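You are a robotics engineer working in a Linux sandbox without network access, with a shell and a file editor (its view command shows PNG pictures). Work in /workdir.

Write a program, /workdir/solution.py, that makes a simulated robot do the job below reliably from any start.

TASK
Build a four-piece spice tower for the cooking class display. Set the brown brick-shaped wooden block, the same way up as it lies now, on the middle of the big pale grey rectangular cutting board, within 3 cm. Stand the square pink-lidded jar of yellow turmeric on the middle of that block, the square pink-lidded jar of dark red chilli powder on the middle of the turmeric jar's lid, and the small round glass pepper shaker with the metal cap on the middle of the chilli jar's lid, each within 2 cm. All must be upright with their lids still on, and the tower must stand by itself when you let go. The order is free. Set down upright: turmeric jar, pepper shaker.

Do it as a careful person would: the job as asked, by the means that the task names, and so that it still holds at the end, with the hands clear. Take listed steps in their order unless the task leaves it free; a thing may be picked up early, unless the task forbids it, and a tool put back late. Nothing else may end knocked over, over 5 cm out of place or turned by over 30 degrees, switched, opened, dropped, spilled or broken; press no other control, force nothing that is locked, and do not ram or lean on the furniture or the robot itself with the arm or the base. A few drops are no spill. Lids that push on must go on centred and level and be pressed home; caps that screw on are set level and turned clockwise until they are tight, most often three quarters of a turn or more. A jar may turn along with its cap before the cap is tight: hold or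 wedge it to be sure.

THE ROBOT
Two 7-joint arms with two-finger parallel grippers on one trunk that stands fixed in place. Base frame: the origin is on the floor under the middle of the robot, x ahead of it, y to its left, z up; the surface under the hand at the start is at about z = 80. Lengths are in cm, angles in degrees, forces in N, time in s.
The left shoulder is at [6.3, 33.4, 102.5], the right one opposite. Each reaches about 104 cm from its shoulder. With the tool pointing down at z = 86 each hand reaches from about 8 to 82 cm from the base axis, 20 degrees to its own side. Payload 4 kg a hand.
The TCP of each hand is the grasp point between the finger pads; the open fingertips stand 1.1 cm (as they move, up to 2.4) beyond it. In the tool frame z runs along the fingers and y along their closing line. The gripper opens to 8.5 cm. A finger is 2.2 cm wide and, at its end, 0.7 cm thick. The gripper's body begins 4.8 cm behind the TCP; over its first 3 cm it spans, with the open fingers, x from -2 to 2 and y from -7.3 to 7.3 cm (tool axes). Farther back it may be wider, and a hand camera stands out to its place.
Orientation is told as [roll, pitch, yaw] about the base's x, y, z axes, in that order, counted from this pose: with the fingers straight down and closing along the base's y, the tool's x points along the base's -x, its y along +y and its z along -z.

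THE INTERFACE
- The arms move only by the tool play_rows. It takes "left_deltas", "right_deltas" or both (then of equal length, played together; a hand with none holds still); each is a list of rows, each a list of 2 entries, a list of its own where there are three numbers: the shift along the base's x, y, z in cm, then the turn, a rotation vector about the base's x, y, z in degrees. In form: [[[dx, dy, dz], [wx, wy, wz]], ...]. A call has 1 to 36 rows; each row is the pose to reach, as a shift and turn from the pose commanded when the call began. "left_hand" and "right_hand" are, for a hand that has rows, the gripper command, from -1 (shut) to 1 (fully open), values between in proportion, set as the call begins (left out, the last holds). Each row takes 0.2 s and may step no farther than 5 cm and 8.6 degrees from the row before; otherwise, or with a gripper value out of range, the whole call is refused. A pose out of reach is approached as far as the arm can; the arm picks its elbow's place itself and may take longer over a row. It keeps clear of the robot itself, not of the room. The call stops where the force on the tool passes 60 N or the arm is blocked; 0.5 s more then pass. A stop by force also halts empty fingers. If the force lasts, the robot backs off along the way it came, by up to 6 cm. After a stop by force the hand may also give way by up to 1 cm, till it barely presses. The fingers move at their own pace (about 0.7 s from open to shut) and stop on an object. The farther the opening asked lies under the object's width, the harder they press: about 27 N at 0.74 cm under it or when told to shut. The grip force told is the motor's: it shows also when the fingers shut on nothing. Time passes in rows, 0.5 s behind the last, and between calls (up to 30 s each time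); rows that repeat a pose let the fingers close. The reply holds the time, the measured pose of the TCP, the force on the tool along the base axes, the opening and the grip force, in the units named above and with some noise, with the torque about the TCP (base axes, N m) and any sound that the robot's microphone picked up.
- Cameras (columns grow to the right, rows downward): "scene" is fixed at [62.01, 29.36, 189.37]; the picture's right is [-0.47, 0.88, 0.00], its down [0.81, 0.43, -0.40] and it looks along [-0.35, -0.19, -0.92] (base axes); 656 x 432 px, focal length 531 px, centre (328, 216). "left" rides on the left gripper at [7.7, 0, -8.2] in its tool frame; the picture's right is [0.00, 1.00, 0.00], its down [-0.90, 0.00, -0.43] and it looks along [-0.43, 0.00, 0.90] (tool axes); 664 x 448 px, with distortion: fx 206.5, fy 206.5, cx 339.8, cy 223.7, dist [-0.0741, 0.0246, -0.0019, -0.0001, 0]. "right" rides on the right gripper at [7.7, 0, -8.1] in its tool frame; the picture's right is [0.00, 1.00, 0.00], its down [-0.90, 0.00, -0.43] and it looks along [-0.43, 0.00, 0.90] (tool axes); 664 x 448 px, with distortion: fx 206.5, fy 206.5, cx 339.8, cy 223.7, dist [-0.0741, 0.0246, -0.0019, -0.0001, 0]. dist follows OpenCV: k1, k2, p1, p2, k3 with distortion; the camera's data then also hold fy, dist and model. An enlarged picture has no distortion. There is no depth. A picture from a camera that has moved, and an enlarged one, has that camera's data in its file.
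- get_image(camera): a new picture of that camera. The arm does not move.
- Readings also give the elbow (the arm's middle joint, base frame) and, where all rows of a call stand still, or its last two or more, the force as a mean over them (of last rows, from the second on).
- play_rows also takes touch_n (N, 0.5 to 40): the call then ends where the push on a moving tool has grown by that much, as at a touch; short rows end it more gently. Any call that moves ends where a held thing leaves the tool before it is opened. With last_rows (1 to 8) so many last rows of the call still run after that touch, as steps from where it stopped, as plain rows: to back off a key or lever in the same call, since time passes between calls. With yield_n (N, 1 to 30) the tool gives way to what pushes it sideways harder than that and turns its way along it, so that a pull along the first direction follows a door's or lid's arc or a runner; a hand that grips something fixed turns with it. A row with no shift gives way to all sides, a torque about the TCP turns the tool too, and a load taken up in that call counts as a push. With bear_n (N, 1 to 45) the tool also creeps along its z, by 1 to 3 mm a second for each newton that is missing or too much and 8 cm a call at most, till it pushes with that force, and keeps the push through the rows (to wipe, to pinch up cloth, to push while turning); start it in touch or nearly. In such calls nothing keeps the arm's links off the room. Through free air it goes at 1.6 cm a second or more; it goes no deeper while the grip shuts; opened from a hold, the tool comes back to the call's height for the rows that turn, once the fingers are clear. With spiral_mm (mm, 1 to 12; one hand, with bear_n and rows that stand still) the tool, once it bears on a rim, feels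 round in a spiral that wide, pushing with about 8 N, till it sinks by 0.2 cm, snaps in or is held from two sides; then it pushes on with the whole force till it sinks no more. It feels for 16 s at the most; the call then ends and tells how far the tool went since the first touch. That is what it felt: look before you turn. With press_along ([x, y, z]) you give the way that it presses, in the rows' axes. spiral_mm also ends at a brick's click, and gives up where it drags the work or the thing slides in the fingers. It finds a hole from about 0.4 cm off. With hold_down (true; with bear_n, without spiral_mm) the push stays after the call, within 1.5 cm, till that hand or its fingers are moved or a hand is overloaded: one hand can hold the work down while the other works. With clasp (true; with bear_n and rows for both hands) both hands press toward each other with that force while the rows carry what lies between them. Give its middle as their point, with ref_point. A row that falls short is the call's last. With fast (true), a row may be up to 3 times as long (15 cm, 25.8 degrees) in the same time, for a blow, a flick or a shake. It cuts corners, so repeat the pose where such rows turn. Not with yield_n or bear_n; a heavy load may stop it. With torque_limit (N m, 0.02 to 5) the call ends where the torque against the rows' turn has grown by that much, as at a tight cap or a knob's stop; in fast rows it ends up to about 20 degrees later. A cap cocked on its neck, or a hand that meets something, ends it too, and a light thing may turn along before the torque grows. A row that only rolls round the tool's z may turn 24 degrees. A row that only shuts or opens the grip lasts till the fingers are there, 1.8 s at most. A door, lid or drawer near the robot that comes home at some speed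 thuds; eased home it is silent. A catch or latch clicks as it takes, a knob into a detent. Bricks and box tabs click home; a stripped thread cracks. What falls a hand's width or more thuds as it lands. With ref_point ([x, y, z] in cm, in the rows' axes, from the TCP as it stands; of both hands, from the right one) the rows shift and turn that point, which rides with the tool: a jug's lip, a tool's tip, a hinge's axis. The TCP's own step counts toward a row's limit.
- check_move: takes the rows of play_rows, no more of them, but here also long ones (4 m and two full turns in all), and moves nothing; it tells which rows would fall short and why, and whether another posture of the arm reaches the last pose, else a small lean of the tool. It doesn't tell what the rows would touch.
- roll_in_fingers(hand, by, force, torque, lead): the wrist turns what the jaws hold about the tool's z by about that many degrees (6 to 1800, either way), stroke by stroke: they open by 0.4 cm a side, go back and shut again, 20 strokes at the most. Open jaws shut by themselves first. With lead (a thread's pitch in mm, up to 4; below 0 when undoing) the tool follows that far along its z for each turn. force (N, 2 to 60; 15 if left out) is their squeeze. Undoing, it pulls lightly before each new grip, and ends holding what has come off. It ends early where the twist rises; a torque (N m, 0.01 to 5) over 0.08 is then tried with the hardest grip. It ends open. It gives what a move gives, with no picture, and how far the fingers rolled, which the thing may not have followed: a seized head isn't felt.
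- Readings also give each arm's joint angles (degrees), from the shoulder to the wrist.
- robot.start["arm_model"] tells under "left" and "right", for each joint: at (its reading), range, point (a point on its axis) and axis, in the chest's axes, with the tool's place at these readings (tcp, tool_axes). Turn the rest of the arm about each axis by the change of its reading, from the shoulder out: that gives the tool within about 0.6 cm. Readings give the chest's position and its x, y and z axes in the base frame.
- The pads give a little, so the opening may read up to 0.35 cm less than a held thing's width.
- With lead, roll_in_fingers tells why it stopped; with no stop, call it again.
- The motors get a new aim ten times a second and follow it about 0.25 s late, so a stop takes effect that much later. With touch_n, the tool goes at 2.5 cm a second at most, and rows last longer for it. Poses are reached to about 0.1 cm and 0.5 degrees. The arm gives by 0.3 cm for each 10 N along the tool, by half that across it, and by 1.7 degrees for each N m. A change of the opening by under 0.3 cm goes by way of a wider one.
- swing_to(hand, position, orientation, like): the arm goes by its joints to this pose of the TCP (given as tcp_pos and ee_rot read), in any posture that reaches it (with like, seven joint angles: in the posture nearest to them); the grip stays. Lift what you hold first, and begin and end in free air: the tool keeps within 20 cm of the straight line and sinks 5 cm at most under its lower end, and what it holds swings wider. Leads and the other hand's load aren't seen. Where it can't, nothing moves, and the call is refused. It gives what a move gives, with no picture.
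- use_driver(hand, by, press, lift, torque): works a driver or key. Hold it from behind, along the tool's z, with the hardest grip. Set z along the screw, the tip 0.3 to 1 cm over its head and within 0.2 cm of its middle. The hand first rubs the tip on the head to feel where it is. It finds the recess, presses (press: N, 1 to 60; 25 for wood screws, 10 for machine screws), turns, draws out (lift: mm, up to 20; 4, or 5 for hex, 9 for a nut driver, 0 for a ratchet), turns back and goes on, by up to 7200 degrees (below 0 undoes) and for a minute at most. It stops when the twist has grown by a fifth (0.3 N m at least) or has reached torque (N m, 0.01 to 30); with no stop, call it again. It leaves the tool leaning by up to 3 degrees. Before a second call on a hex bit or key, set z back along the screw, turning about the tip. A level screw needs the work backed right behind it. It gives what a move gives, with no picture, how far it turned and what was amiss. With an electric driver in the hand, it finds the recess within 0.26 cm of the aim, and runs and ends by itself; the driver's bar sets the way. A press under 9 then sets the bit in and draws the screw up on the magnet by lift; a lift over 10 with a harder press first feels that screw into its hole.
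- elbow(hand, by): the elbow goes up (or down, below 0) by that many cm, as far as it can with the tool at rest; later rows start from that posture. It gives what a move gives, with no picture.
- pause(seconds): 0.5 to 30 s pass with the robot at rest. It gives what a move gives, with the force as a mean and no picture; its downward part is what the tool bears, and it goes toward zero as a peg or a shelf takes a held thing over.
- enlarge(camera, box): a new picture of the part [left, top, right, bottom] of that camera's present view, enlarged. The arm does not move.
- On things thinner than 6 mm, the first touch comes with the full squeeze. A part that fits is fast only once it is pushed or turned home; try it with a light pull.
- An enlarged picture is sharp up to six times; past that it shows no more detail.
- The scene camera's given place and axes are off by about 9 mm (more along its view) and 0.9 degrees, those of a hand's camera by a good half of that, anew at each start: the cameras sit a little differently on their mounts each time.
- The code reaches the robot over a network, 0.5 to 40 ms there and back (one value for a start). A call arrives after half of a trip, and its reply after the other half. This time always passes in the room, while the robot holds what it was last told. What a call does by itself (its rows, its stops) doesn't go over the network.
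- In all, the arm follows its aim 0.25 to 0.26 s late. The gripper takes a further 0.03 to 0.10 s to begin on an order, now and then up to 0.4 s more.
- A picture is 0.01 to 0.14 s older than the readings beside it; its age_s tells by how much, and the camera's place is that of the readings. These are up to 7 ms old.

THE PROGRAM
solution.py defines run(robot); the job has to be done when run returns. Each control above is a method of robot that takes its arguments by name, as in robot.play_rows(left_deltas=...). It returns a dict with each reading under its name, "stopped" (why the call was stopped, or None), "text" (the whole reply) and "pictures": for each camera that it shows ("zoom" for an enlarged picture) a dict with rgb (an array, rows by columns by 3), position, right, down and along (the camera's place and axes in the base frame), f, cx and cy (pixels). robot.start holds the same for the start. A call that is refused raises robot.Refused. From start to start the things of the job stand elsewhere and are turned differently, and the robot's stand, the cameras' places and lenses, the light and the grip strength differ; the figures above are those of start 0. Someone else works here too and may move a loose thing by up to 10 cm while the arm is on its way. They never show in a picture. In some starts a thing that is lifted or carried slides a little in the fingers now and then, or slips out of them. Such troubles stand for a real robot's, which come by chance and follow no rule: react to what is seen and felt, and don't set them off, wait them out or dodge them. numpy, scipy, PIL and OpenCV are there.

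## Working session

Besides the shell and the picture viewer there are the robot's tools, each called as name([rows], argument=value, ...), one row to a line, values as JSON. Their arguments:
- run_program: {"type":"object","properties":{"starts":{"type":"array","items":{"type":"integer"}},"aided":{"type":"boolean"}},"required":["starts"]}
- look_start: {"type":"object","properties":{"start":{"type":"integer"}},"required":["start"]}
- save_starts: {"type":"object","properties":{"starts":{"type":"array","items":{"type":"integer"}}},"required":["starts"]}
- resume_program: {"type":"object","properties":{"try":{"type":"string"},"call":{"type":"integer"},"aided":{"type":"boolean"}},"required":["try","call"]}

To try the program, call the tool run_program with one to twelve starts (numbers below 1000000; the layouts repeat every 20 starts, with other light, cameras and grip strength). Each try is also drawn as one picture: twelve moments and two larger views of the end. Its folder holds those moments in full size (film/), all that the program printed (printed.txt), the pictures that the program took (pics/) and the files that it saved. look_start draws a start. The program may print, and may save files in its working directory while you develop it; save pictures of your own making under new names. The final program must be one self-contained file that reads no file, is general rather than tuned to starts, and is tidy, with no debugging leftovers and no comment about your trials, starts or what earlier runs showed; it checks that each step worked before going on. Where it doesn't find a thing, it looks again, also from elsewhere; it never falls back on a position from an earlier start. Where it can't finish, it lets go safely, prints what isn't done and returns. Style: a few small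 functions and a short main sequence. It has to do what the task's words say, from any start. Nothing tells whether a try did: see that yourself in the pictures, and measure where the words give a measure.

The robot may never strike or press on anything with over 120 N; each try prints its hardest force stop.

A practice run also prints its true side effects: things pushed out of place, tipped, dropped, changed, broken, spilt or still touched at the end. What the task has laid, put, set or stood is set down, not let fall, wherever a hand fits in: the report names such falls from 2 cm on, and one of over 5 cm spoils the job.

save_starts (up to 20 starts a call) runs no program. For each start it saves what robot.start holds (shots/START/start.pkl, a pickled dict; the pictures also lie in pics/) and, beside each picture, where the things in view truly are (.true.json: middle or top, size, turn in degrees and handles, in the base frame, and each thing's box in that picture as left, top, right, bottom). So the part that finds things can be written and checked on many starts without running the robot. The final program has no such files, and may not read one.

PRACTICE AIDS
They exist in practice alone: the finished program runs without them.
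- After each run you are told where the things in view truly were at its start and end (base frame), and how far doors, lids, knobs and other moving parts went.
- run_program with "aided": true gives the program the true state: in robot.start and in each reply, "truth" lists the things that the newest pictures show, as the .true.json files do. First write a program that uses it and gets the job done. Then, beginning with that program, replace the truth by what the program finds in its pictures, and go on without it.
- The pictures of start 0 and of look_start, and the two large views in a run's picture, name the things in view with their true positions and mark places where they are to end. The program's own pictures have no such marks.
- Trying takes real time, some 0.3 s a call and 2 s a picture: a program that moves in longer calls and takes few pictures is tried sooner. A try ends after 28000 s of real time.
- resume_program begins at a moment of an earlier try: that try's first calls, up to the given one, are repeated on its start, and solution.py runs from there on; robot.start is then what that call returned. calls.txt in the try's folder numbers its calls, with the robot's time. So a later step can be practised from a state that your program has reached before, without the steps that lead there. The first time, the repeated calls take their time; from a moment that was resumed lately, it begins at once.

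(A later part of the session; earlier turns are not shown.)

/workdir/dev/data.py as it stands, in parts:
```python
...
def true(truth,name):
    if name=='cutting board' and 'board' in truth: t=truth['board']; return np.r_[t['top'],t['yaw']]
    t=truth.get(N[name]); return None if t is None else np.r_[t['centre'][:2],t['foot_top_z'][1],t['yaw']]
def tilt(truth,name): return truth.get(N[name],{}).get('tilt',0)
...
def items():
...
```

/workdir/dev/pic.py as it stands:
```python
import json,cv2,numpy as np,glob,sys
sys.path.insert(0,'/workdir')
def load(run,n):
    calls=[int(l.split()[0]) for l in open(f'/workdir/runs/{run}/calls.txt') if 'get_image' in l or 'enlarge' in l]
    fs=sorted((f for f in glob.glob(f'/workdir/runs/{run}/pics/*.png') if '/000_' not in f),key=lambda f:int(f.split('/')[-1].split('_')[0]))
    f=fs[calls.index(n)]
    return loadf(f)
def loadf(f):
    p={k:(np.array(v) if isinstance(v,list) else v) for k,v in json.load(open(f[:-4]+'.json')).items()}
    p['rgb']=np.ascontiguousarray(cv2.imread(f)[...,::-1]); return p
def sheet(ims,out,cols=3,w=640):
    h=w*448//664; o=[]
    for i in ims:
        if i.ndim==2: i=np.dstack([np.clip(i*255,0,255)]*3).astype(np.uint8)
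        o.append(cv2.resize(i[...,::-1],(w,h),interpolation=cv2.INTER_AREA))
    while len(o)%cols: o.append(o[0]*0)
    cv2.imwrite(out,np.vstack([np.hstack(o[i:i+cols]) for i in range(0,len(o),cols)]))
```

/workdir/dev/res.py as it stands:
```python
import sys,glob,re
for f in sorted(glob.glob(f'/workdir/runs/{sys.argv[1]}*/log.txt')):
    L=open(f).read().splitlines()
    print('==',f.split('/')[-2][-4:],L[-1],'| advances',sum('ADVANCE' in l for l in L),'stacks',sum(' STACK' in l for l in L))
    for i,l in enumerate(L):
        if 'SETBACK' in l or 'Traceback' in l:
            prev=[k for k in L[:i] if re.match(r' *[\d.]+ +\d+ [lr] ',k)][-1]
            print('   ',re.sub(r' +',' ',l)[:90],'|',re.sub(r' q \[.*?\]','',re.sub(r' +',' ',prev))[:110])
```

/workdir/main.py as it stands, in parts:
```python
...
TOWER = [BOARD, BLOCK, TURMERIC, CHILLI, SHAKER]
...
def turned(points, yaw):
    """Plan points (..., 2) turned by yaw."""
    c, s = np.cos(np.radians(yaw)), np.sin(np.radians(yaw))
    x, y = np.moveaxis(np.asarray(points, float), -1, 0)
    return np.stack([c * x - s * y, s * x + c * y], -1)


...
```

```bash
cd /workdir && python dev/res.py 016 | cut -c1-200; grep -A7 -E "SETBACK check_hold" runs/016_start364/log.txt | sed -E 's/ q \[[^]]*\]//; s/ +/ /g' | cut -c1-130 | head -30
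```

```text
== t203  351.9 END cpu 46.9 | advances 8 stacks 5
     59.0 SETBACK check_hold the wooden block has slid in the fingers |  59.0 22 l [ 28.3 -13.23 88.65] [-0.1 0.2 89.6] F [0.9 0.3 3. ] w 7.01 {} 
== t210  528.4 END cpu 88.7 | advances 9 stacks 7
     196.6 SETBACK find the chilli jar is not where it was |  196.6 98 l [ 37.01 33.81 118.1 ] [ 0. -0.2 179.9] F [ 0.7 0.6 -0.3] w 8.48 {} 
     277.5 SETBACK find the chilli jar is not where it was |  277.5 144 l [ 46.02 19.92 110.64] [ -0.1 0.3 -174. ] F [ 0.2 -0.4 -0.8] w 4.76 {} 
     349.0 SETBACK stack the chilli jar has been moved |  349.0 182 l [ 46. 19.96 110.51] [ -0.2 0. -174.1] F [-0.4 0.6 -1.7] w 4.71 {} 
     443.8 SETBACK find the chilli jar is not where it was |  443.8 224 l [ 45.57 19.24 110.55] [ -0.1 -0.2 -176.3] F [ 0.2 0.6 -1.1] w 4.79 {} 
== t307  395.4 END cpu 53.4 | advances 9 stacks 6
     149.9 SETBACK stack the left hand was held up or lost its load |  149.9 65 l [43.65 10.69 88.29] [ 0.3 -0.2 -175.7] F [0.3 0. 0. ] w 7.38 {'touch_n': 2} stopped in row 4 (left
     189.4 SETBACK check_hold the turmeric jar has slid in the fingers |  189.4 90 l [43.43 11.03 88. ] [ 0. 0. 179.7] F [-0.4 0. 0.2] w 6.77 {} 
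== t310  410.1 END cpu 70.3 | advances 9 stacks 7
     113.3 SETBACK stack the left hand was held up or lost its load |  113.3 50 l [ 40.08 -16.34 88.34] [-0.1 0.6 92.6] F [ 0.7 -0.4 1.1] w 7.4 {'touch_n': 2} stopped in row 1 (lef
     304.8 SETBACK stack the left hand was held up or lost its load |  304.8 154 l [45.7 5.45 85.94] [ 0.2 0. 169.8] F [-0.7 -0.1 -0.2] w 4.39 {'touch_n': 2} stopped in row 4 (left
     349.8 SETBACK stack the left hand was held up or lost its load |  349.8 185 l [46.33 15.5 86.04] [ -0.1 0.1 -169.3] F [-0.9 0.1 -0.1] w 4.35 {'touch_n': 2} stopped in row 1 (l
== t315  314.5 END cpu 39.4 | advances 7 stacks 4
== t322  327.7 END cpu 32.1 | advances 7 stacks 4
== t329  330.7 END cpu 32.8 | advances 7 stacks 4
== t337  416.5 END cpu 65.5 | advances 10 stacks 6
     49.1 SETBACK stack the left hand was held up or lost its load |  49.1 24 l [41.64 -6.37 88.44] [-0.1 0.1 96. ] F [ 0.1 0.2 -0.8] w 7.18 {'touch_n': 2} stopped in row 2 (left 
     153.2 SETBACK put_aside the right hand was held up or lost its load |  153.2 80 r [ 40.86 -22.09 88.14] [ -0.1 -0.1 -179.9] F [ 0.1 -0.4 0. ] w 7.37 {'touch_n': 2} stopped in row 2
     353.5 SETBACK check_hold the pepper shaker has slid in the fingers |  353.5 194 l [42.36 -4.55 86.08] [ 0.3 0.2 135.3] F [ 0.4 -0.7 1.6] w 4.38 {} 
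== t338  283.8 END cpu 32.2 | advances 7 stacks 4
== t364  573.8 END cpu 88.9 | advances 13 stacks 5
     268.6 SETBACK check_hold the chilli jar has slid in the fingers |  268.6 125 r [60.04 -6.54 87.07] [ -0.1 0.3 -70.2] F [0.6 0.5 2.3] w 6.79 {} 
     309.3 SETBACK check_hold the chilli jar has slid in the fingers |  309.3 152 r [59.9 -6.48 87.04] [ 0.2 -0.1 -69.9] F [-0.4 0.4 -0.5] w 6.8 {} 
     429.5 SETBACK put_aside the right hand was held up or lost its load |  429.5 218 r [ 49.48 -22.04 86.01] [ 0. 0.1 -179.7] F [-0.2 0. 0.3] w 4.41 {'touch_n': 2} stopped in row 2 (ri
     468.2 SETBACK check_hold the pepper shaker has slid in the fingers |  468.2 244 r [ 49.36 -22.23 86.02] [ -0.4 -0.2 -164.9] F [ 0. 0.2 -1.1] w 4.69 {} 
== t394  308.7 END cpu 38.1 | advances 7 stacks 4
== t397  347.4 END cpu 43.5 | advances 8 stacks 5
     62.2 SETBACK stack the left hand was held up or lost its load |  62.2 24 l [42.35 -1.83 88.55] [ 0. 0.3 103. ] F [-0.4 0. 0.5] w 7.16 {'touch_n': 2} stopped in row 3 (left ha
 268.6 SETBACK check_hold the chilli jar has slid in the fingers
 268.6 LET_GO left
 269.3 127 l [ 41.91 48. 122.02] [ 0. 0.3 179.9] F [ 0.2 -0.4 0.7] w 8.52 {} 
 270.1 128 l [ 41.91 47.99 122. ] [ 0. 0.3 179.8] F [ 0.2 -0.2 0.1] w 8.52 {'left_hand': 1} 
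 270.1 LET_GO right
 270.1 SET_DOWN right 80.0
 271.1 129 r [59.98 -6.57 87.05] [ -0.1 0.3 -70.2] F [ 0.2 -0.4 1.6] w 6.79 {'touch_n': 3} stopped in row 2 (right hand): the forc
 272.3 130 r [59.93 -6.52 87.02] [ -0.2 -0.2 -70.2] F [-0.6 0.1 -0.4] w 8.52 {'right_hand': 1} 
--
 309.3 SETBACK check_hold the chilli jar has slid in the fingers
 309.3 LET_GO left
 310.9 154 l [ 42.01 47.91 121.78] [ -0.1 0. -179.8] F [-0.3 0.3 0. ] w 8.52 {} 
 311.6 155 l [ 42.01 47.9 121.81] [ -0.2 -0.1 -179.9] F [ 0.6 -0.5 0.5] w 8.52 {'left_hand': 1} 
 311.6 LET_GO right
 311.6 SET_DOWN right 80.0
 312.6 156 r [59.85 -6.48 87.05] [ 0.3 -0.1 -69.9] F [-0.1 -0.6 1.3] w 6.8 {'touch_n': 3} stopped in row 2 (right hand): the force
 313.8 157 r [59.87 -6.47 87. ] [ -0.1 -0.1 -69.9] F [ 0.5 1.2 -0.7] w 8.51 {'right_hand': 1} 
--
 468.2 SETBACK check_hold the pepper shaker has slid in the fingers
 468.2 LET_GO left
 469.0 246 l [ 42.17 47.76 122.17] [ -0.1 -0.2 -179.8] F [-1. 0.6 0.4] w 8.51 {} 
 469.7 247 l [ 42.17 47.75 122.18] [ -0.1 -0.2 -179.8] F [ 0.7 0.4 -0.2] w 8.51 {'left_hand': 1} 
 469.7 LET_GO right
 469.7 SET_DOWN right 80.0
 471.1 248 r [ 49.39 -22.29 85.19] [ -0.3 -0.2 -164.9] F [-1.3 -0.8 0.1] w 4.69 {'touch_n': 3} stopped in row 4 (right hand): the 
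 471.8 249 r [ 49.4 -22.29 85.21] [ 0.2 0.4 -164.9] F [-0.4 0.4 0.1] w 8.52 {'right_hand': 1} 
```

```bash
cd /workdir && python dev/evf.py hold 2>&1 | tail -5; cat > /tmp/a.py <<'E'
import sys; sys.path.insert(0,'/workdir/dev')
from data import *; from main import *
T={t.name:t for t in TOWER}; n=0
for it in items():
    if not it['run'].startswith('016'): continue
    for k,name in it['asked']:
        if k!='hold': continue
        t=true(it['truth'],name); th=T[name]
        if t is None: continue
        nom=it['pose']+(0,0,th.grip,0); d=(t-nom)[:3]; d[:2]=turned(d[:2],-nom[3])
        if abs(d[2])>0.9 or abs(d[0])>0.7 or tilt(it['truth'],name)>2: print(it['run'],it['n'],name[:6],'z%.0f'%it['pose'][2],d,'tilt',tilt(it['truth'],name),'w',it['width'])
E
python /tmp/a.py
```

```text
hold chilli 144 score [1. 1. 1.] err [0. 0.] yaw [0. 0.] dz [0. 0. 0.] []
hold pepper 157 score [1. 1. 1.] err [0. 0.] yaw [0. 0.] dz [0. 0. 0.] []
hold turmer 148 score [1. 1. 1.] err [0. 0.] yaw [0. 0.] dz [0. 0. 0.] []
hold wooden 69 score [1. 1. 1.] err [0. 0.] yaw [0. 0.] dz [0. 0. 0.] []
18 s
016_203 23 wooden z89 [ 0.13  0.   -3.35] tilt 0 w 7.01
016_307 91 turmer z88 [-0.07  0.03 -2.8 ] tilt 0 w 6.77
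016_337 195 pepper z86 [ 0.15 -0.06 -3.18] tilt 0 w 4.38
016_364 110 turmer z97 [ 0.07 -0.01 -0.99] tilt 0 w 7.29
016_364 126 chilli z87 [-0.27 -0.05 -3.17] tilt 0 w 6.79
016_364 153 chilli z87 [ 0.56  0.01 -2.94] tilt 2 w 6.8
016_364 245 pepper z86 [ 0.08  0.05 -2.22] tilt 1 w 4.69
```

```bash
cd /workdir && ls && wc -l main.py && cat main.py | sed -n 1,300p
```

```text
dev
main.py
pics
runs
shots
solution.py
start0
585 main.py
"""Build a tower of wooden block, turmeric jar, chilli jar and pepper shaker on the cutting board.

Lengths are in cm, angles in degrees. The pose of a thing is (x, y, z of its top, yaw);
the pose of a hand is (x, y, z of its TCP, yaw), with the fingers down.
"""
from collections import namedtuple

import cv2
import numpy as np
from numpy.linalg import norm
from scipy.spatial.transform import Rotation
from scipy.special import expit

# Lowest and highest brightness, redness and yellowness against the counter, and how much each counts at an edge.
Colour = namedtuple("Colour", "low high weights", defaults=(None,))
# A rounded rectangle; depth is how far down its sides have the colour of its top.
Shape = namedtuple("Shape", "length width corner depth colour", defaults=(0.0, None))
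# face: what is seen from above; body: the footprint; grip: TCP depth under the top;
# symmetry: turn between equal grasps; slack: how far off the middle it may stand.
Thing = namedtuple("Thing", "name face body height grip symmetry slack filling", defaults=(None,) * 4)

GREY = Colour((-0.35, -0.2, -0.25), (0.7, 0.03, 0.02), (8, 40, 40))
WOOD = Colour((-1.2, 0.12, 0.2), (0.5, 0.33, 0.85), (4, 12, 12))
PINK = Colour((-1.5, 0.12, -0.25), (0.6, 0.55, 0.0), (3, 16, 16))
BRASS = Colour((-1.1, -0.1, 0.07), (0.5, 0.06, 0.7), (2, 20, 20))
YELLOW = Colour((-1.2, 0.1, 0.65), (0.5, 0.4, 3.0))
RED = Colour((-2.0, 0.12, -0.25), (-0.5, 1.2, 0.15))
SLAB, BRICK = Shape(38.0, 26.0, 2.0, 0.0, GREY), Shape(12.0, 7.0, 0.2, 0.0, WOOD)
LID, JAR = Shape(6.62, 6.62, 3.31, 1.7, PINK), Shape(7.3, 7.3, 1.0)
BOARD = Thing("cutting board", SLAB, SLAB, 1.1)
BLOCK = Thing("wooden block", BRICK, BRICK, 8.0, 2.7, 180, 1.7)
TURMERIC = Thing("turmeric jar", LID, JAR, 8.6, 3.5, 90, 1.2, YELLOW)
CHILLI = Thing("chilli jar", LID, JAR, 7.4, 3.5, 90, 1.2, RED)
SHAKER = Thing("pepper shaker", Shape(4.1, 4.1, 2.05, 0.0, BRASS), Shape(4.8, 4.8, 2.4), 5.5, 2.6, 15, 1.2)
TOWER = [BOARD, BLOCK, TURMERIC, CHILLI, SHAKER]
BELOW = dict(zip(TOWER[1:], TOWER))

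COUNTER = 80.0
LEVEL = dict(zip(TOWER, COUNTER + np.cumsum([thing.height for thing in TOWER])))
CLEAR = 2.0  # a carried thing passes this far above what is under it
CAMERA_OUT, CAMERA_UP = 7.7, 8.2
ACROSS = np.array([-90, 90])
# Outermost points of the open hand: along its yaw, along its closing line, above the TCP.
HAND = np.array([(x, y * side, z) for side in (-1, 1) for x, y, z in (
    (1.1, 5.0, -2.0), (-1.1, 5.0, -2.0), (1.4, 6.3, 1.5), (-1.4, 6.3, 1.5), (2.0, 7.3, 3.5), (-2.0, 7.3, 3.5),
    (2.0, 2.0, 4.5), (-2.0, 2.0, 4.5), (4.5, 2.0, 7.5), (-6.0, 2.5, 5.8), (-10.2, 2.5, 5.8))])


class Setback(Exception):
    """A step did not work: look again and go on from what is found."""


# ---------------------------------------------------------------- geometry

def turned(points, yaw):
    """Plan points (..., 2) turned by yaw."""
    c, s = np.cos(np.radians(yaw)), np.sin(np.radians(yaw))
    x, y = np.moveaxis(np.asarray(points, float), -1, 0)
    return np.stack([c * x - s * y, s * x + c * y], -1)


def wrapped(angle):
    return (angle + 180) % 360 - 180


def excess(value, limit):
    return np.maximum(value - limit, 0)


def grid(*axes):
    return np.stack(np.meshgrid(*axes), -1).reshape(-1, len(axes)).astype(float)


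def apart(first, second):
    return norm(first[..., :2] - second[..., :2], axis=-1)


def outline(shape, count=48):
    """Evenly spaced points round a shape, and their outward normals."""
    angles = np.concatenate([np.linspace(0, 90, 12) + 90 * k for k in range(4)] + [[0]])
    signs = np.repeat([[1, 1], [-1, 1], [-1, -1], [1, -1], [1, 1]], 12, 0)[:49]
    normals = turned([1, 0], angles)
    ring = np.c_[signs * (np.array(shape[:2]) / 2 - shape.corner) + normals * shape.corner, normals]
    way = np.r_[0, np.cumsum(norm(np.diff(ring[:, :2], axis=0), axis=1))]
    even = np.array([np.interp((np.arange(count) + 0.5) / count * way[-1], way, column) for column in ring.T]).T
    return even[:, :2], even[:, 2:]


def distance(points, shape, pose):
    """Plan distance from points to a shape, negative inside it."""
    out = abs(turned(points[..., :2] - pose[:2], -pose[3])) - np.array(shape[:2]) / 2 + shape.corner
    return norm(np.maximum(out, 0), axis=-1) + np.minimum(out.max(-1), 0) - shape.corner


# ------------------------------------------------------------------ vision

def counter_colour(rgb):
    pixels = rgb.reshape(-1, 3).astype(float)
    low, high = pixels.min(1), pixels.max(1)
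    return np.median(pixels[(low > 70) & (high < 245) & (low > 0.6 * high)], 0)


def likeness(tones, colour):
    """From 0 to 1, how well tones agree with a colour. Overexposure may have hidden some redness."""
    tones, hidden, soft = tones[..., :3], tones[..., 3:] * (0, 0.18, 0), (0.08, 0.015, 0.02)
    return np.nan_to_num((expit((tones + hidden - colour.low) / soft) * expit((colour.high - tones) / soft)).prod(-1))


class View:
    """One picture, in which outlines of known size are fitted to patches of colour."""

    def __init__(self, picture, white, shift):
        self.picture, self.eye = picture, picture["position"] + shift
        smooth = cv2.GaussianBlur(picture["rgb"], (0, 0), 0.7)
        red, green, blue = np.log((smooth + 25.0) / (white + 25.0)).transpose(2, 0, 1)
        self.tones = np.float32(np.dstack([green, red - 0.92 * green, 1.1 * green - blue, smooth[..., 0] > 250]))

    def sample(self, points):
        """Brightness, redness, yellowness and overexposure at rows of points in the base frame (NaN out of view)."""
        p = self.picture
        x, y, z = np.moveaxis((points - self.eye) @ np.array([p["right"], p["down"], p["along"]]).T, -1, 0)
        x, y = x / np.maximum(z, 0.1), y / np.maximum(z, 0.1)
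        k1, k2, p1, p2, k3 = p.get("dist", np.zeros(5))
        r2 = x * x + y * y
        gain = 1 + r2 * (k1 + r2 * (k2 + r2 * k3)) + 2 * (p1 * y + p2 * x)
        columns, rows = (x * gain + p2 * r2) * p["f"] + p["cx"], (y * gain + p1 * r2) * p.get("fy", p["f"]) + p["cy"]
        return cv2.remap(self.tones, np.float32(columns), np.float32(rows), cv2.INTER_LINEAR, borderValue=[np.nan] * 4)

    def match(self, shape, poses, band):
        """For each pose, the share of the outline that has the shape's colour inside and another one outside."""
        points, normals = (turned(part, poses[:, 3:]) for part in outline(shape))
        points = points + poses[:, None, :2]
        z = poses[:, 2:3] - shape.depth * (((self.eye[:2] - points) * normals).sum(-1) > 0)
        inner, outer = (self.sample(np.dstack([points + side * normals, z])) for side in (-band, band))
        like = likeness(inner, shape.colour)
        own = np.nansum(like[..., None] * inner, 1) / (like.sum(1)[:, None] + 1e-6)
        inner, outer = (norm((tones - own[:, None])[..., :3] * shape.colour.weights, axis=-1) for tones in (inner, outer))
        return (like * np.nan_to_num(np.tanh(outer - inner))).mean(1)

    def fit(self, shape, poses, step, free_height=False):
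        """Refine the best of some poses; gives the pose and its score."""
        turn = 0 if shape.corner * 2 == shape.width else 115 / shape.length
        nudges = np.unique(grid(*[(-1, 0, 1)] * 4) * (1, 1, 2 * free_height, turn), axis=0)
        while step > 0.04:
            for _ in range(4):
                best = poses[sum(self.match(shape, poses, max(step, 0.15) * k) for k in (0.5, 1)).argmax()]
                poses = best + nudges * step / 2
            step /= 2
        return best, self.match(shape, best[None], 0.04 * shape.width + 0.15)[0]

    def sightings(self, thing, places):
        """The likeliest (pose, score) pairs of a thing whose top may be at any of the places."""
        shape, found = thing.face, []
        step = spacing(thing)
        inside = places[:, None] + 0.35 * shape.width * np.array([(1, 0, 0), (-1, 0, 0), (0, 1, 0), (0, -1, 0)])
        places = places[likeness(self.sample(inside), shape.colour).mean(1) > 0.3]
        if not len(places):
            return []
        yaws = [0] if shape.corner * 2 == shape.width else np.arange(0, 180, 130 * step / shape.length)
        poses = np.c_[np.repeat(places, len(yaws), 0), np.tile(yaws, len(places))]
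        scores = np.concatenate([self.match(shape, part, step) for part in np.array_split(poses, len(poses) // 4000 + 1)])
        while len(found) < 4 and scores.max() > 0.22:
            seed = poses[scores.argmax()]
            found.append(self.fit(shape, seed[None], step))
            scores[(apart(poses, seed) < min(0.7 * shape.width, 3.5)) & (abs(poses[:, 2] - seed[2]) < 2)] = 0
        return [(self.jar_pose(pose, thing.filling) if thing.filling else pose, score) for pose, score in found]

    def ring(self, colour, lid, depth):
        """The colour round a jar's shoulder, in steps of 4 degrees."""
        points = lid[:2] + turned([4.0, 0], np.arange(0, 360, 4))
        return likeness(self.sample(np.c_[points, np.full(90, lid[2] - depth)][None])[0], colour)

    def filling(self, lid):
        yellow, red = (np.mean([self.ring(colour, lid, depth) for depth in (2.6, 4, 5.5)]) for colour in (YELLOW, RED))
        return YELLOW if yellow > 0.5 * red else RED

    def jar_pose(self, lid, colour):
        """Adds the yaw that the four corners beside the round lid show."""
        return np.r_[lid[:3], -np.degrees(np.angle(np.fft.fft(self.ring(colour, lid, 2.6))[4])) / 4 - 45]


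def spacing(thing):
    """The grid on which a thing is searched for."""
    return np.clip(thing.face.width / 7, 0.7, 2.0)


def locate(views, thing, places):
    """The pose that the views agree on best, as the clearest of them measures it; None if none shows the thing."""
    seen = [(pose, score - apart(pose, view.eye) / 60) for view in views for pose, score in view.sightings(thing, places)
            if score > (0.3 if thing is BOARD else 0.6) and (not thing.filling or view.filling(pose) is thing.filling)]
    if not seen:
        return None
    poses, clearness = map(np.array, zip(*seen))
    best = poses[sum(excess(view.match(thing.face, poses, 1.0), 0) ** 2 for view in views).argmax()]
    return poses[np.where(norm((poses - best)[:, :3], axis=1) < 0.1 * thing.face.width + 1, clearness, -np.inf).argmax()]


# -------------------------------------------------------------------- arms

class Arm:
    def __init__(self, robot, side):
        self.robot, self.side, self.sign = robot, side, 1 if side == "left" else -1
        self.shoulder = np.array([6.3, 33.4 * self.sign])
        self.white = self.mount_error = self.load = self.gripped_width = None
        self.pose, self.unfolded = np.zeros(4), False
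        self.note(robot.start)

    def note(self, reply):
        position, angles = (np.array(reply[f"{self.side}_{key}"]) for key in ("tcp_pos", "ee_rot"))
        self.pose = np.r_[position, self.pose[3] + wrapped(angles[2] - self.pose[3])]
        self.lean = np.r_[turned(angles[:2], angles[2]), 0]
        self.width = reply[f"{self.side}_width"]

    def move(self, goal, pace=4.0, **options):
        """Goes straight to a pose; False if a touch, a lost load or the reach ended it early."""
        while True:
            way, start = goal - self.pose, self.pose
            count = int(max(norm(way[:3]) / pace, (abs(way[3]) + norm(self.lean)) / 8)) + 1
            shares = np.arange(1, min(count, 20) + 1) / count
            turns = (Rotation.from_rotvec(np.outer(shares, [0, 0, way[3]]), True)
                     * Rotation.from_rotvec(np.outer(shares / shares[-1], -self.lean), True)).as_rotvec(True)
            rows = np.stack([np.outer(shares, way[:3]), turns], 1).tolist()
            reply = self.robot.play_rows(**{f"{self.side}_deltas": rows}, **options)
            self.note(reply)
            miss = start + way * shares[-1] - self.pose
            if reply["stopped"] or norm(miss[:3]) > 0.8 or abs(miss[3]) > 4:
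                return False
            if count <= 20:
                return True

    def go(self, goal, **options):
        if not self.move(goal, **options):
            raise Setback(f"the {self.side} hand was held up or lost its load")

    def at_height(self, z):
        return np.r_[self.pose[:2], z, self.pose[3]]

    def grip(self, opening):
        self.move(self.pose, **{f"{self.side}_hand": opening})

    def unfold(self):
        """Into an upright posture, from which the wrist can turn far either way."""
        self.move(self.at_height(max(self.pose[2], 116)))
        reply = self.robot.swing_to(hand=self.side, position=[48, 33 * self.sign, 117],
                                    orientation=[0, 0, 90 * self.sign], like=[0, 15, 0, 67, 0, 98, 90])
        self.pose[3], self.unfolded = 90 * self.sign, True
        self.note(reply)

    def middle_yaw(self, poses):
        """The yaw at which the camera points away from the shoulder and the wrist is in mid range."""
        out = poses[..., :2] - self.shoulder
        return np.degrees(np.arctan2(out[..., 1], out[..., 0])) + 180 * self.sign

    def easiest(self, poses, cost=0.0):
        """Of some hand poses, the one with the least cost and strain, its yaw within the wrist's range."""
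        reach, middle = apart(poses, self.shoulder), self.middle_yaw(poses)
        twist = wrapped(poses[:, 3] - middle)
        poses = np.c_[poses[:, :3], middle + twist]
        strain = (3 * excess(np.hypot(reach, poses[:, 2] - 72.5), 66) + 0.3 * excess(31, reach)
                  + excess(abs(twist), 115) + (abs(twist) + abs(poses[:, 3] - self.pose[3])) / 90)
        return poses[(strain + cost).argmin()]

    def view(self):
        picture = self.robot.get_image(camera=self.side)["pictures"][self.side]
        if self.white is None:
            self.white = counter_colour(picture["rgb"])
        error = np.zeros(3) if self.mount_error is None else self.mount_error
        return View(picture, self.white, -np.r_[turned(error[:2], self.pose[3]), error[2]])


# ------------------------------------------------- where things are, and room

class Layout(dict):
    """The last known pose of each thing."""

    def places(self, thing, points):
        """Where a thing's top may be over these plan points: standing free, or in the tower."""
        if thing is BOARD or BOARD not in self:
            return np.c_[points, np.full(len(points), COUNTER + thing.height)]
        on_board = distance(points, SLAB, self[BOARD]) < 0
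        free = np.c_[points, COUNTER + thing.height + BOARD.height * on_board]
        stacked = np.c_[points[on_board], np.full(on_board.sum(), LEVEL[thing])]
        return free if thing is BLOCK else np.r_[free, stacked]

    def is_stacked(self, thing):
        return thing in self and abs(self[thing][2] - LEVEL[thing]) < 0.5

    def to_do(self):
        """The things from the lowest one on that is not in its place."""
        for level, thing in enumerate(TOWER):
            if not self.is_stacked(thing) or level and apart(self[thing], self[BELOW[thing]]) > thing.slack:
                return TOWER[level:]
        return []

    def gaps(self, hands, parts, thing):
        """For each other thing, how far these parts of the hand pass from it at each hand pose."""
        points = hands[..., None, :2] + turned(parts[:, :2], hands[..., None, 3])
        z = hands[..., None, 2] + parts[:, 2]
        return {other: np.where(z < pose[2] + 0.7, distance(points, other.body, pose), 99).min(-1)
                for other, pose in self.items() if other is not thing}
```

```bash
cd /workdir && sed -n 300,600p main.py; cat dev/hook.py; cat dev/build.sh
```

```text
                for other, pose in self.items() if other is not thing}

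    def room(self, hands, parts, thing):
        return np.min(list(self.gaps(hands, parts, thing).values()), 0)

    def grasps(self, thing):
        yaws = self[thing][3] + np.arange(0, 360, thing.symmetry)
        return np.c_[np.tile(self[thing][:3] - (0, 0, thing.grip), (len(yaws), 1)), yaws]

    def blocker(self, thing):
        """The thing that has to go first, because it stands on this one or leaves no room for the fingers."""
        loose = [other for other in self.to_do() if other in self and other is not thing]
        for other in reversed(loose):
            if apart(self[other], self[thing]) < 5 and self[other][2] > self[thing][2] + 3:
                return other
        grasps = self.grasps(thing)
        gaps = self.gaps(grasps, HAND, thing)
        best = self.room(grasps, HAND, thing).argmax()
        return min((other for other in loose if gaps[other][best] < 1.0), key=lambda o: gaps[o][best], default=None)

    def ceiling(self, start, end):
        """The TCP height at which an empty hand clears everything near its way."""
        way = np.linspace(start, end, 20)
        return max([COUNTER + TURMERIC.height] + [pose[2] for pose in self.values() if apart(way, pose).min() < 17]) + 4

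    def free_spot(self, thing, arms):
        """A clear place on the counter, off the board, that both arms reach."""
        spots = grid(np.arange(36, 57), np.arange(-30, 31))
        cost = 0.1 * apart(spots, np.array([45, 0])) + sum(excess(apart(spots, arm.shoulder), 58) * 2 for arm in arms)
        for other, pose in self.items():
            if other is not thing:
                cost += 2 * excess(8 if other is BOARD else 12, distance(spots, other.body, pose))
        return spots[cost.argmin()]

    def route(self, arm, end, lift):
        """Three level hand poses that carry the load to the end, low and round other things if there is room."""
        thing, start = arm.load, arm.pose
        hang = thing.height - thing.grip
        low = LEVEL[BOARD] + CLEAR + hang + lift
        parts = np.r_[HAND, np.c_[outline(thing.body, 16)[0], np.full(16, -hang - lift)]]
        xs = np.arange(min(start[0], end[0], 34), max(start[0], end[0], 56) + 1, 3)
        ys = np.arange(min(start[1], end[1]) - 12, max(start[1], end[1]) + 12, 3)
        vias = grid(xs, ys, [low], np.linspace(start[3], end[3], 3))
        vias = vias[apart(vias, arm.shoulder) < max(62, apart(start, arm.shoulder))]
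        high = [np.r_[(start[:2] + end[:2]) / 2, z, (start[3] + end[3]) / 2] for z in (low + 8, max(start[2] + CLEAR, low))]
        routes = np.stack(np.broadcast_arrays(start, np.r_[vias, high], end), 1)
        routes[..., 2] = routes[:, 1:2, 2]
        cost = 5 * (routes[:, 0, 2] - low)
        for first, last in ((routes[:, 0], routes[:, 1]), (routes[:, 1], routes[:, 2])):
            room = self.room(np.linspace(first, last, 16), parts, thing)
            length = apart(first, last) + abs(last[:, 3] - first[:, 3]) / 20
            cost += length * (1 + (excess(3, room) ** 2).mean(0) / 4) + 200 * excess(0.4, room.min(0))
        return routes[cost.argmin()]


# ----------------------------------------------------------------- the job

class Job:
    def __init__(self, robot):
        self.robot, self.layout, self.bad_grasps = robot, Layout(), []
        self.arms = [Arm(robot, "left"), Arm(robot, "right")]

    def nearest_arm(self, thing):
        return min(self.arms, key=lambda arm: apart(self.layout[thing], arm.shoulder))

    def travel(self, arm, goal):
        """Takes an empty hand up, over everything and down to a pose; True if it got there."""
        z = self.layout.ceiling(arm.pose, goal)
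        legs = (arm.at_height(max(z, arm.pose[2])), np.r_[goal[:2], max(z, goal[2]), goal[3]], goal)
        return all(norm(pose - arm.pose) < 0.7 or arm.move(pose) for pose in legs)

    def park(self, arm):
        self.travel(arm, np.array([42, 48 * arm.sign, 122, 180 * arm.sign]))

    def view_from(self, arm, eye, yaws=np.arange(0, 360, 15)):
        """A picture with the hand's camera at this point."""
        z = max(eye[2] - CAMERA_UP, self.layout.ceiling(eye, eye))
        self.travel(arm, arm.easiest(np.c_[eye[:2] + turned([CAMERA_OUT, 0], yaws), np.full(len(yaws), z), yaws]))
        return arm.view()

    def survey(self):
        """Finds all things afresh, from more and more viewpoints while one is missing."""
        views = []
        if BOARD in self.layout:
            builder = self.nearest_arm(BOARD)
            views.append(self.view_from(builder, np.r_[self.layout[BOARD][:2], 125], self.layout[BOARD][3] + ACROSS))
        for turn, (x, y) in enumerate(((49, 24), (59, 24), (45, 45), (63, 38), (42, 18))):
            views += [self.view_from(arm, np.array([x, y * arm.sign, 125]), np.array([180])) for arm in self.arms]
            if turn and self.recognise(views):
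                return

    def recognise(self, views):
        """Updates the layout from these views; True if every thing is accounted for."""
        found, old = Layout(), self.layout
        for thing in TOWER:
            places = found.places(thing, grid(*(np.arange(*ends, spacing(thing)) for ends in ((15, 80), (-60, 65)))))
            pose = locate(views, thing, places)
            if pose is not None:
                stayed = thing is not BOARD and thing in old and norm((old[thing] - pose)[:3]) < 2
                found[thing] = old[thing] if stayed else pose
        for thing in (SHAKER, CHILLI, TURMERIC):
            if found.is_stacked(thing):
                hidden = BELOW[thing]
                stayed = old.is_stacked(hidden) and apart(old[hidden], found[thing]) < 4
                found[hidden] = old[hidden] if stayed else np.r_[found[thing][:2], LEVEL[hidden], found[thing][3]]
        self.layout = found
        return len(found) == len(TOWER)

    def find(self, view, thing):
        """The pose of a thing in a view, within 12 cm of where it was."""
        last, steps = self.layout[thing], np.arange(-12, 12.1, spacing(thing))
        seen = view.sightings(thing, self.layout.places(thing, last[:2] + grid(steps, steps)))
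        if seen:
            rough = max(seen, key=lambda sighting: sighting[1] - 0.03 * apart(sighting[0], last))[0]
            pose, score = view.fit(thing.face, rough[None], 0.7, free_height=True)
            if score > 0.35 + 0.03 * apart(pose, last) and abs(pose[2] - rough[2]) < 3.5:
                return np.r_[pose[:2], rough[2], pose[3]]
        raise Setback(f"the {thing.name} is not where it was")

    def look(self, arm, thing, **options):
        """Measures a thing from straight above, following it if it has been moved."""
        for _ in range(3):
            eye = self.layout[thing][:3] + (0, 0, 21)
            view = self.view_from(arm, eye, **options)
            self.layout[thing] = self.find(view, thing)
            if apart(self.layout[thing], eye) < 2.2:
                return view
        raise Setback(f"the {thing.name} keeps moving")

    def calibrate(self, arm, thing):
        """Finds how the camera sits on the hand from two looks a quarter turn apart."""
        middle = arm.middle_yaw(self.layout[thing])
        self.look(arm, thing, yaws=np.array([middle + 45]))
        first, yaw = self.layout[thing], arm.pose[3]
        view = self.look(arm, thing, yaws=np.array([middle - 45]))
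        second = self.layout[thing]
        swing = turned(np.eye(2), yaw) - turned(np.eye(2), arm.pose[3])
        error = np.r_[np.linalg.solve(swing.T, (first - second)[:2]),
                      view.fit(thing.face, second[None], 0.7, free_height=True)[0][2] - second[2]]
        if norm(error[:2]) > 2.5:
            raise Setback(f"the {thing.name} moved between two looks")
        arm.mount_error = error
        self.layout[thing] = second - np.r_[turned(error[:2], arm.pose[3]), 0, 0]

    def choose_grasp(self, arm, thing):
        """The grasp with room round the hand that does not swing it out over the back of the counter."""
        grasps = self.layout.grasps(thing)
        outermost = grasps[:, 0] + turned(HAND[:, :2], grasps[:, 3:])[..., 0].max(1)
        cost = 10 * excess(2, self.layout.room(grasps, HAND, thing)) + 2 * excess(outermost, 65)
        for bad in self.bad_grasps:
            cost += 8 * ((apart(grasps, bad) < 2) & (abs(wrapped(grasps[:, 3] - bad[3])) < 40))
        return arm.easiest(grasps, cost)

    def pick(self, arm, thing):
        self.park(self.arms[arm is self.arms[0]])
        if arm.mount_error is None:
            self.calibrate(arm, thing)
        else:
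            self.look(arm, thing)
        grasp = self.choose_grasp(arm, thing)
        if not self.travel(arm, grasp + (0, 0, thing.grip + 4, 0)):
            self.bad_grasps.append(grasp)
            raise Setback(f"the {arm.side} hand did not get over the {thing.name}")
        if apart(self.find(arm.view(), thing), grasp) > 1.5:
            raise Setback(f"the {thing.name} has been moved")
        if not arm.move(grasp, pace=0.6, touch_n=5) and arm.pose[2] > grasp[2] + 0.7:
            self.bad_grasps.append(grasp)
            raise Setback(f"the fingers met something on the way down to the {thing.name}")
        arm.grip(-1)
        if abs(arm.width - thing.body.width) > 0.9:
            arm.grip(1)
            raise Setback(f"the fingers did not close squarely on the {thing.name}")
        arm.load, arm.gripped_width = thing, arm.width

    def carry(self, arm, end, slid=False):
        """Lifts the load and carries it, ready to stop at any touch; higher if it is known to hang lower."""
        lifted, *legs = self.layout.route(arm, end, 2.5 * slid)
        arm.go(lifted, pace=1)
        if not slid:
            self.check_hold(arm, arm.view())
        for pose in legs:
            if norm(pose - arm.pose) > 0.7:
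                arm.go(pose, touch_n=2)

    def check_hold(self, arm, view):
        """Makes sure that the load still sits in the fingers about as it was gripped."""
        thing = arm.load
        out, up = grid(np.arange(-0.75, 0.8, 0.25), np.arange(-4, 0.8, 0.25)).T
        poses = arm.pose + np.c_[np.outer(out, turned([1, 0], arm.pose[3])), thing.grip + up, 0 * up]
        scores = np.mean([view.match(thing.face, poses, band) for band in (0.25, 0.5)], 0)
        if scores[up > -1.5].max() < max(0.3, scores.max() - 0.1) or arm.width < arm.gripped_width - 0.25:
            raise Setback(f"the {thing.name} has slid in the fingers")

    def set_down(self, arm, floor):
        """Lowers the load until it stands, lets go and rises clear."""
        thing = arm.load
        if arm.move(arm.at_height(floor + thing.height - thing.grip - 1.5), pace=0.35, touch_n=3):
            raise Setback(f"there was nothing under the {thing.name}")
        arm.grip(1)
        arm.load = None
        self.layout[thing] = arm.at_height(floor + thing.height)
        arm.go(arm.at_height(max(arm.pose[2], floor + thing.height) + 5), pace=1.5)

    def put_aside(self, arm, slid=False):
        spot = self.layout.free_spot(arm.load, self.arms)
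        yaws = arm.pose[3] + np.arange(0, 360, 15)
        self.carry(arm, arm.easiest(np.c_[np.tile(np.r_[spot, COUNTER], (len(yaws), 1)), yaws]), slid)
        self.set_down(arm, COUNTER)

    def stack(self, arm):
        """Brings the load beside the tower, checks hold and tower, then lifts it over and sets it on."""
        thing, below = arm.load, BELOW[arm.load]
        base = self.layout[below]
        yaws = base[3] + np.arange(0, 360, 90)
        over = np.r_[base[:2], base[2] + CLEAR + 0.5 + thing.height - thing.grip]
        if thing is BLOCK:
            self.carry(arm, arm.easiest(np.c_[np.tile(over, (4, 1)), yaws]))
        else:
            gates = np.array([np.r_[over[:2] + turned([0, side], yaw), over[2], yaw] for yaw in yaws for side in (-14, 14)])
            gate = arm.easiest(gates, apart(gates, arm.pose) / 5)
            self.carry(arm, gate)
            self.check_hold(arm, arm.view())
            arm.go(gate)
            view = arm.view()
            self.check_hold(arm, view)
            if norm((self.find(view, below) - base)[:3]) > 1.5:
                raise Setback(f"the {below.name} has been moved")
            arm.go(np.r_[over, gate[3]], pace=2.5)
        self.set_down(arm, base[2])

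    def advance(self, thing):
        """One step toward having this thing in the tower: clear its way, hand it across or stack it."""
        if thing not in self.layout or BOARD not in self.layout:
            raise Setback(f"the {thing.name} is nowhere to be seen")
        builder, blocker = self.nearest_arm(BOARD), self.layout.blocker(thing)
        if blocker or apart(self.layout[thing], builder.shoulder) > 61:
            arm = self.nearest_arm(blocker or thing)
            self.pick(arm, blocker or thing)
            self.put_aside(arm)
        else:
            self.pick(builder, thing)
            self.stack(builder)
            self.look(builder, thing)
            if thing is BLOCK:
                self.survey()

    def let_go(self, arm):
        """Leaves the hand empty, open and clear; what it holds is set down, at a free spot if possible."""
        if arm.load and arm.width > 2:
            try:
                if distance(arm.pose, SLAB, self.layout[BOARD]) > 0.7 * arm.load.body.length:
                    self.set_down(arm, COUNTER)
                else:
                    self.put_aside(arm, slid=True)
            except (Setback, self.robot.Refused):
                if arm.load and arm.width > 2:
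                    arm.move(arm.at_height(COUNTER + 1.5), pace=0.35, touch_n=3)
                    arm.grip(1)
        arm.load = None
        arm.move(arm.at_height(max(arm.pose[2], self.layout.ceiling(arm.pose, arm.pose))), pace=1.5)
        arm.grip(1)

    def build(self):
        for arm in self.arms:
            if not arm.unfolded:
                arm.unfold()
        self.survey()
        for _ in range(16):
            if self.layout.to_do():
                self.advance(self.layout.to_do()[0])


def run(robot):
    job = Job(robot)
    for _ in range(14):
        try:
            job.build()
            break
        except (Setback, robot.Refused) as reason:
            print(f"Setback: {reason}.")
            for arm in job.arms:
                job.let_go(arm)
    for arm in job.arms:
        job.park(arm)
    missing = job.layout.to_do()
    print("Not in the tower: " + ", ".join(thing.name for thing in missing) if missing else "The tower stands.")


# ======================= development wrapper =======================
import functools, traceback, time as _time
np.set_printoptions(suppress=True, precision=2, linewidth=220)
_log = None; _st = {'clock': 0, 'truth': {}}
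def P(*a): print(f"{_st['clock']:6.1f}", *a, file=_log, flush=True)
_NAMES = {'cutting board': 'plastic board', 'wooden block': 'wooden display block', 'turmeric jar': 'turmeric jar lid', 'chilli jar': 'chilli powder jar lid', 'pepper shaker': 'shaker lid'}
def _true(thing):
    t = _st['truth'].get(_NAMES[thing.name])
    if thing is BOARD and 'board' in _st['truth']: t = _st['truth']['board']; return np.r_[t['top'], t['yaw']]
    return None if t is None else np.r_[t['centre'][:2], t['foot_top_z'][1], t['yaw']]
def _err(thing, pose):
    t = _true(thing)
    if t is None: return ''
    e = pose - t; s = thing.symmetry or 180; e[3] = (e[3] + s / 2) % s - s / 2
    return f"ERR {e} tilt {_st['truth'].get(_NAMES[thing.name], {}).get('tilt')}"
class _Robot:
    def __init__(s, r): s._r = r; s.start = r.start; s.Refused = r.Refused; s.n = 0
    def __getattr__(s, name):
        def call(**k):
            s.n += 1
            r = getattr(s._r, name)(**k)
            if 'clock' in r: _st['clock'] = r['clock']
            if name == 'get_image':
                _st['truth'] = {t['name']: t for t in r.get('truth', [])}; P('   pic', s.n, k)
            elif 'clock' in r:
                side = k.get('hand') or ('left' if 'left_deltas' in k else 'right')
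                P('   ', s.n, side[0], np.array(r[side + '_tcp_pos']), np.array(r[side + '_ee_rot']), 'F', np.array(r[side + '_wrist_force']), 'w', r[side + '_width'],
                  'q', np.round(r[side + '_joint angles']).astype(int), {a: b for a, b in k.items() if 'deltas' not in a and name == 'play_rows'}, (r['stopped'] or '')[:50], r.get('heard', ''))
            return r
        return call
def _short(a): return a.name if isinstance(a, Thing) else a.side if isinstance(a, Arm) else '' if isinstance(a, View) else a
def _wrap(cls, name, after=None):
    f = getattr(cls, name, None)
    if f is None: return
    def g(self, *a, **k):
        if not after: P(name.upper(), *[_short(x) for x in a])
        try: r = f(self, *a, **k)
        except Setback as e:
            if not getattr(e, 'told', 0): P('SETBACK', name, e); e.told = 1
            raise
        if after: after(self, r, *a)
        return r
    setattr(cls, name, g)
for _n in ('survey', 'pick', 'put_aside', 'stack', 'let_go', 'set_down', 'advance', 'look', 'stand_up'): _wrap(Job, _n)
_wrap(Job, 'find', lambda s, r, v, t: P('  find', t.name, r, round(float(v.match(t.face, r[None], 0.04 * t.face.width + 0.15)[0]), 2), _err(t, r)))
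_wrap(Job, 'recognise', lambda s, r, v: [P('  seen', t.name, p, _err(t, p)) for t, p in s.layout.items()])
_wrap(Job, 'calibrate', lambda s, r, a, t: P('  mount', a.side, a.mount_error, _err(t, s.layout[t])))
_wrap(Job, 'check_hold', lambda s, r, a, v: P('  hold', a.load.name, _err(a.load, a.pose + (0, 0, a.load.grip, 0))))
_wrap(Layout, 'route', lambda s, r, *a: P('  route', *r))
_rec = []; _pics = []; _st['all'] = {}
def _note(kind):
    def after(self, r, *a):
        view = [x for x in a if isinstance(x, View)][0]
        arm = [x for x in self.arms if x.side == view.side][0]
        thing = arm.load if kind == 'hold' else a[1]
        _rec.append(dict(kind=kind, n=view.n, name=thing.name, true=_true(thing), pose=arm.pose.copy(), white=arm.white, shift=view.eye - view.picture['position'], truth=_st['truth'], got=r, width=arm.width, load=arm.load and arm.load.name))
    return after
def _record(name, kind):
    f = getattr(Job, name)
    def g(self, *a, **k):
        r = None
        try: r = f(self, *a, **k); return r
        finally: _note(kind)(self, r, *a)
    setattr(Job, name, g)
_record('find', 'find'); _record('check_hold', 'hold')
_view = Arm.view
def _v(self):
    v = _view(self); v.n = self.robot.n; v.side = self.side
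    import sys
    who = [sys._getframe(k).f_code.co_name for k in range(1, 6)]
    _pics.append(dict(n=v.n, side=self.side, who=who, truth=_st['truth'], pose=self.pose.copy(), white=self.white, shift=v.eye - v.picture['position'], load=self.load and self.load.name, width=self.width))
    _st['all'].update(_st['truth'])
    return v
Arm.view = _v
_run = run
def run(robot):
    global _log
    _log = open('log.txt', 'w'); t0 = _time.process_time()
    try: _run(_Robot(robot))
    except Exception: P(traceback.format_exc()); print(traceback.format_exc()[-600:])
    import pickle; pickle.dump(_rec, open('rec.pkl', 'wb')); pickle.dump(_pics, open('pics.pkl', 'wb'))
    P('END cpu', round(_time.process_time() - t0, 1))
cd /workdir && cat main.py dev/hook.py > solution.py && python -c "import solution" && wc -l main.py
```

```bash
cd /workdir && awk 'length > 120 {print FILENAME": "FNR": "length}' main.py; python -m pyflakes main.py 2>&1 | head; python - <<'E'
import pickle,glob,json,numpy as np
np.set_printoptions(suppress=True,precision=1,linewidth=200)
L=[];R=[]
for d in sorted(glob.glob('shots/*')):
    s=pickle.load(open(d+'/start.pkl','rb'))
    L.append(np.r_[s['left_tcp_pos'],s['left_ee_rot'],s['left_joint angles']]);R.append(np.r_[s['right_tcp_pos'],s['right_ee_rot'],s['right_joint angles']])
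for A in (np.array(L),np.array(R)):
    print(len(A));print(A.min(0));print(A.max(0))
E
ls runs | tail -30; cat dev/res.py
```

```text
main.py: 137: 122
main.py: 161: 122
main.py: 189: 121
main.py: 195: 121
main.py: 344: 124
main.py: 518: 124
python3.13: No module named pyflakes
120
[ 34.9   0.3 104.9  -0.1  -0.1  -0.1 -24.6   4.9 -62.8  39.   -3.6  79.5 134.9]
[ 54.2  20.4 117.9   0.1   0.    0.1  52.4  38.2  17.4  83.9  15.7 109.4 155.5]
120
[  34.3  -43.7  106.9   -0.1   -0.1   -0.1 -125.1  -40.   -98.8   73.6  -22.6   81.3 -168.7]
[ 49.  -13.  117.8   0.1   0.    0.1 135.1  38.5  91.3  94.3  38.9 104.6 160. ]
009_start205
009_start207
009_start210
009_start211
009_start212
009_start215
015_start210
015_start315
015_start320
015_start353
015_start364
015_start367
015_start372
015_start376
015_start377
015_start379
015_start394
015_start398
016_start203
016_start210
016_start307
016_start310
016_start315
016_start322
016_start329
016_start337
016_start338
016_start364
016_start394
016_start397
import sys,glob,re
for f in sorted(glob.glob(f'/workdir/runs/{sys.argv[1]}*/log.txt')):
    L=open(f).read().splitlines()
    print('==',f.split('/')[-2][-4:],L[-1],'| advances',sum('ADVANCE' in l for l in L),'stacks',sum(' STACK' in l for l in L))
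    for i,l in enumerate(L):
        if 'SETBACK' in l or 'Traceback' in l:
            prev=[k for k in L[:i] if re.match(r' *[\d.]+ +\d+ [lr] ',k)][-1]
            print('   ',re.sub(r' +',' ',l)[:90],'|',re.sub(r' q \[.*?\]','',re.sub(r' +',' ',prev))[:110])
```

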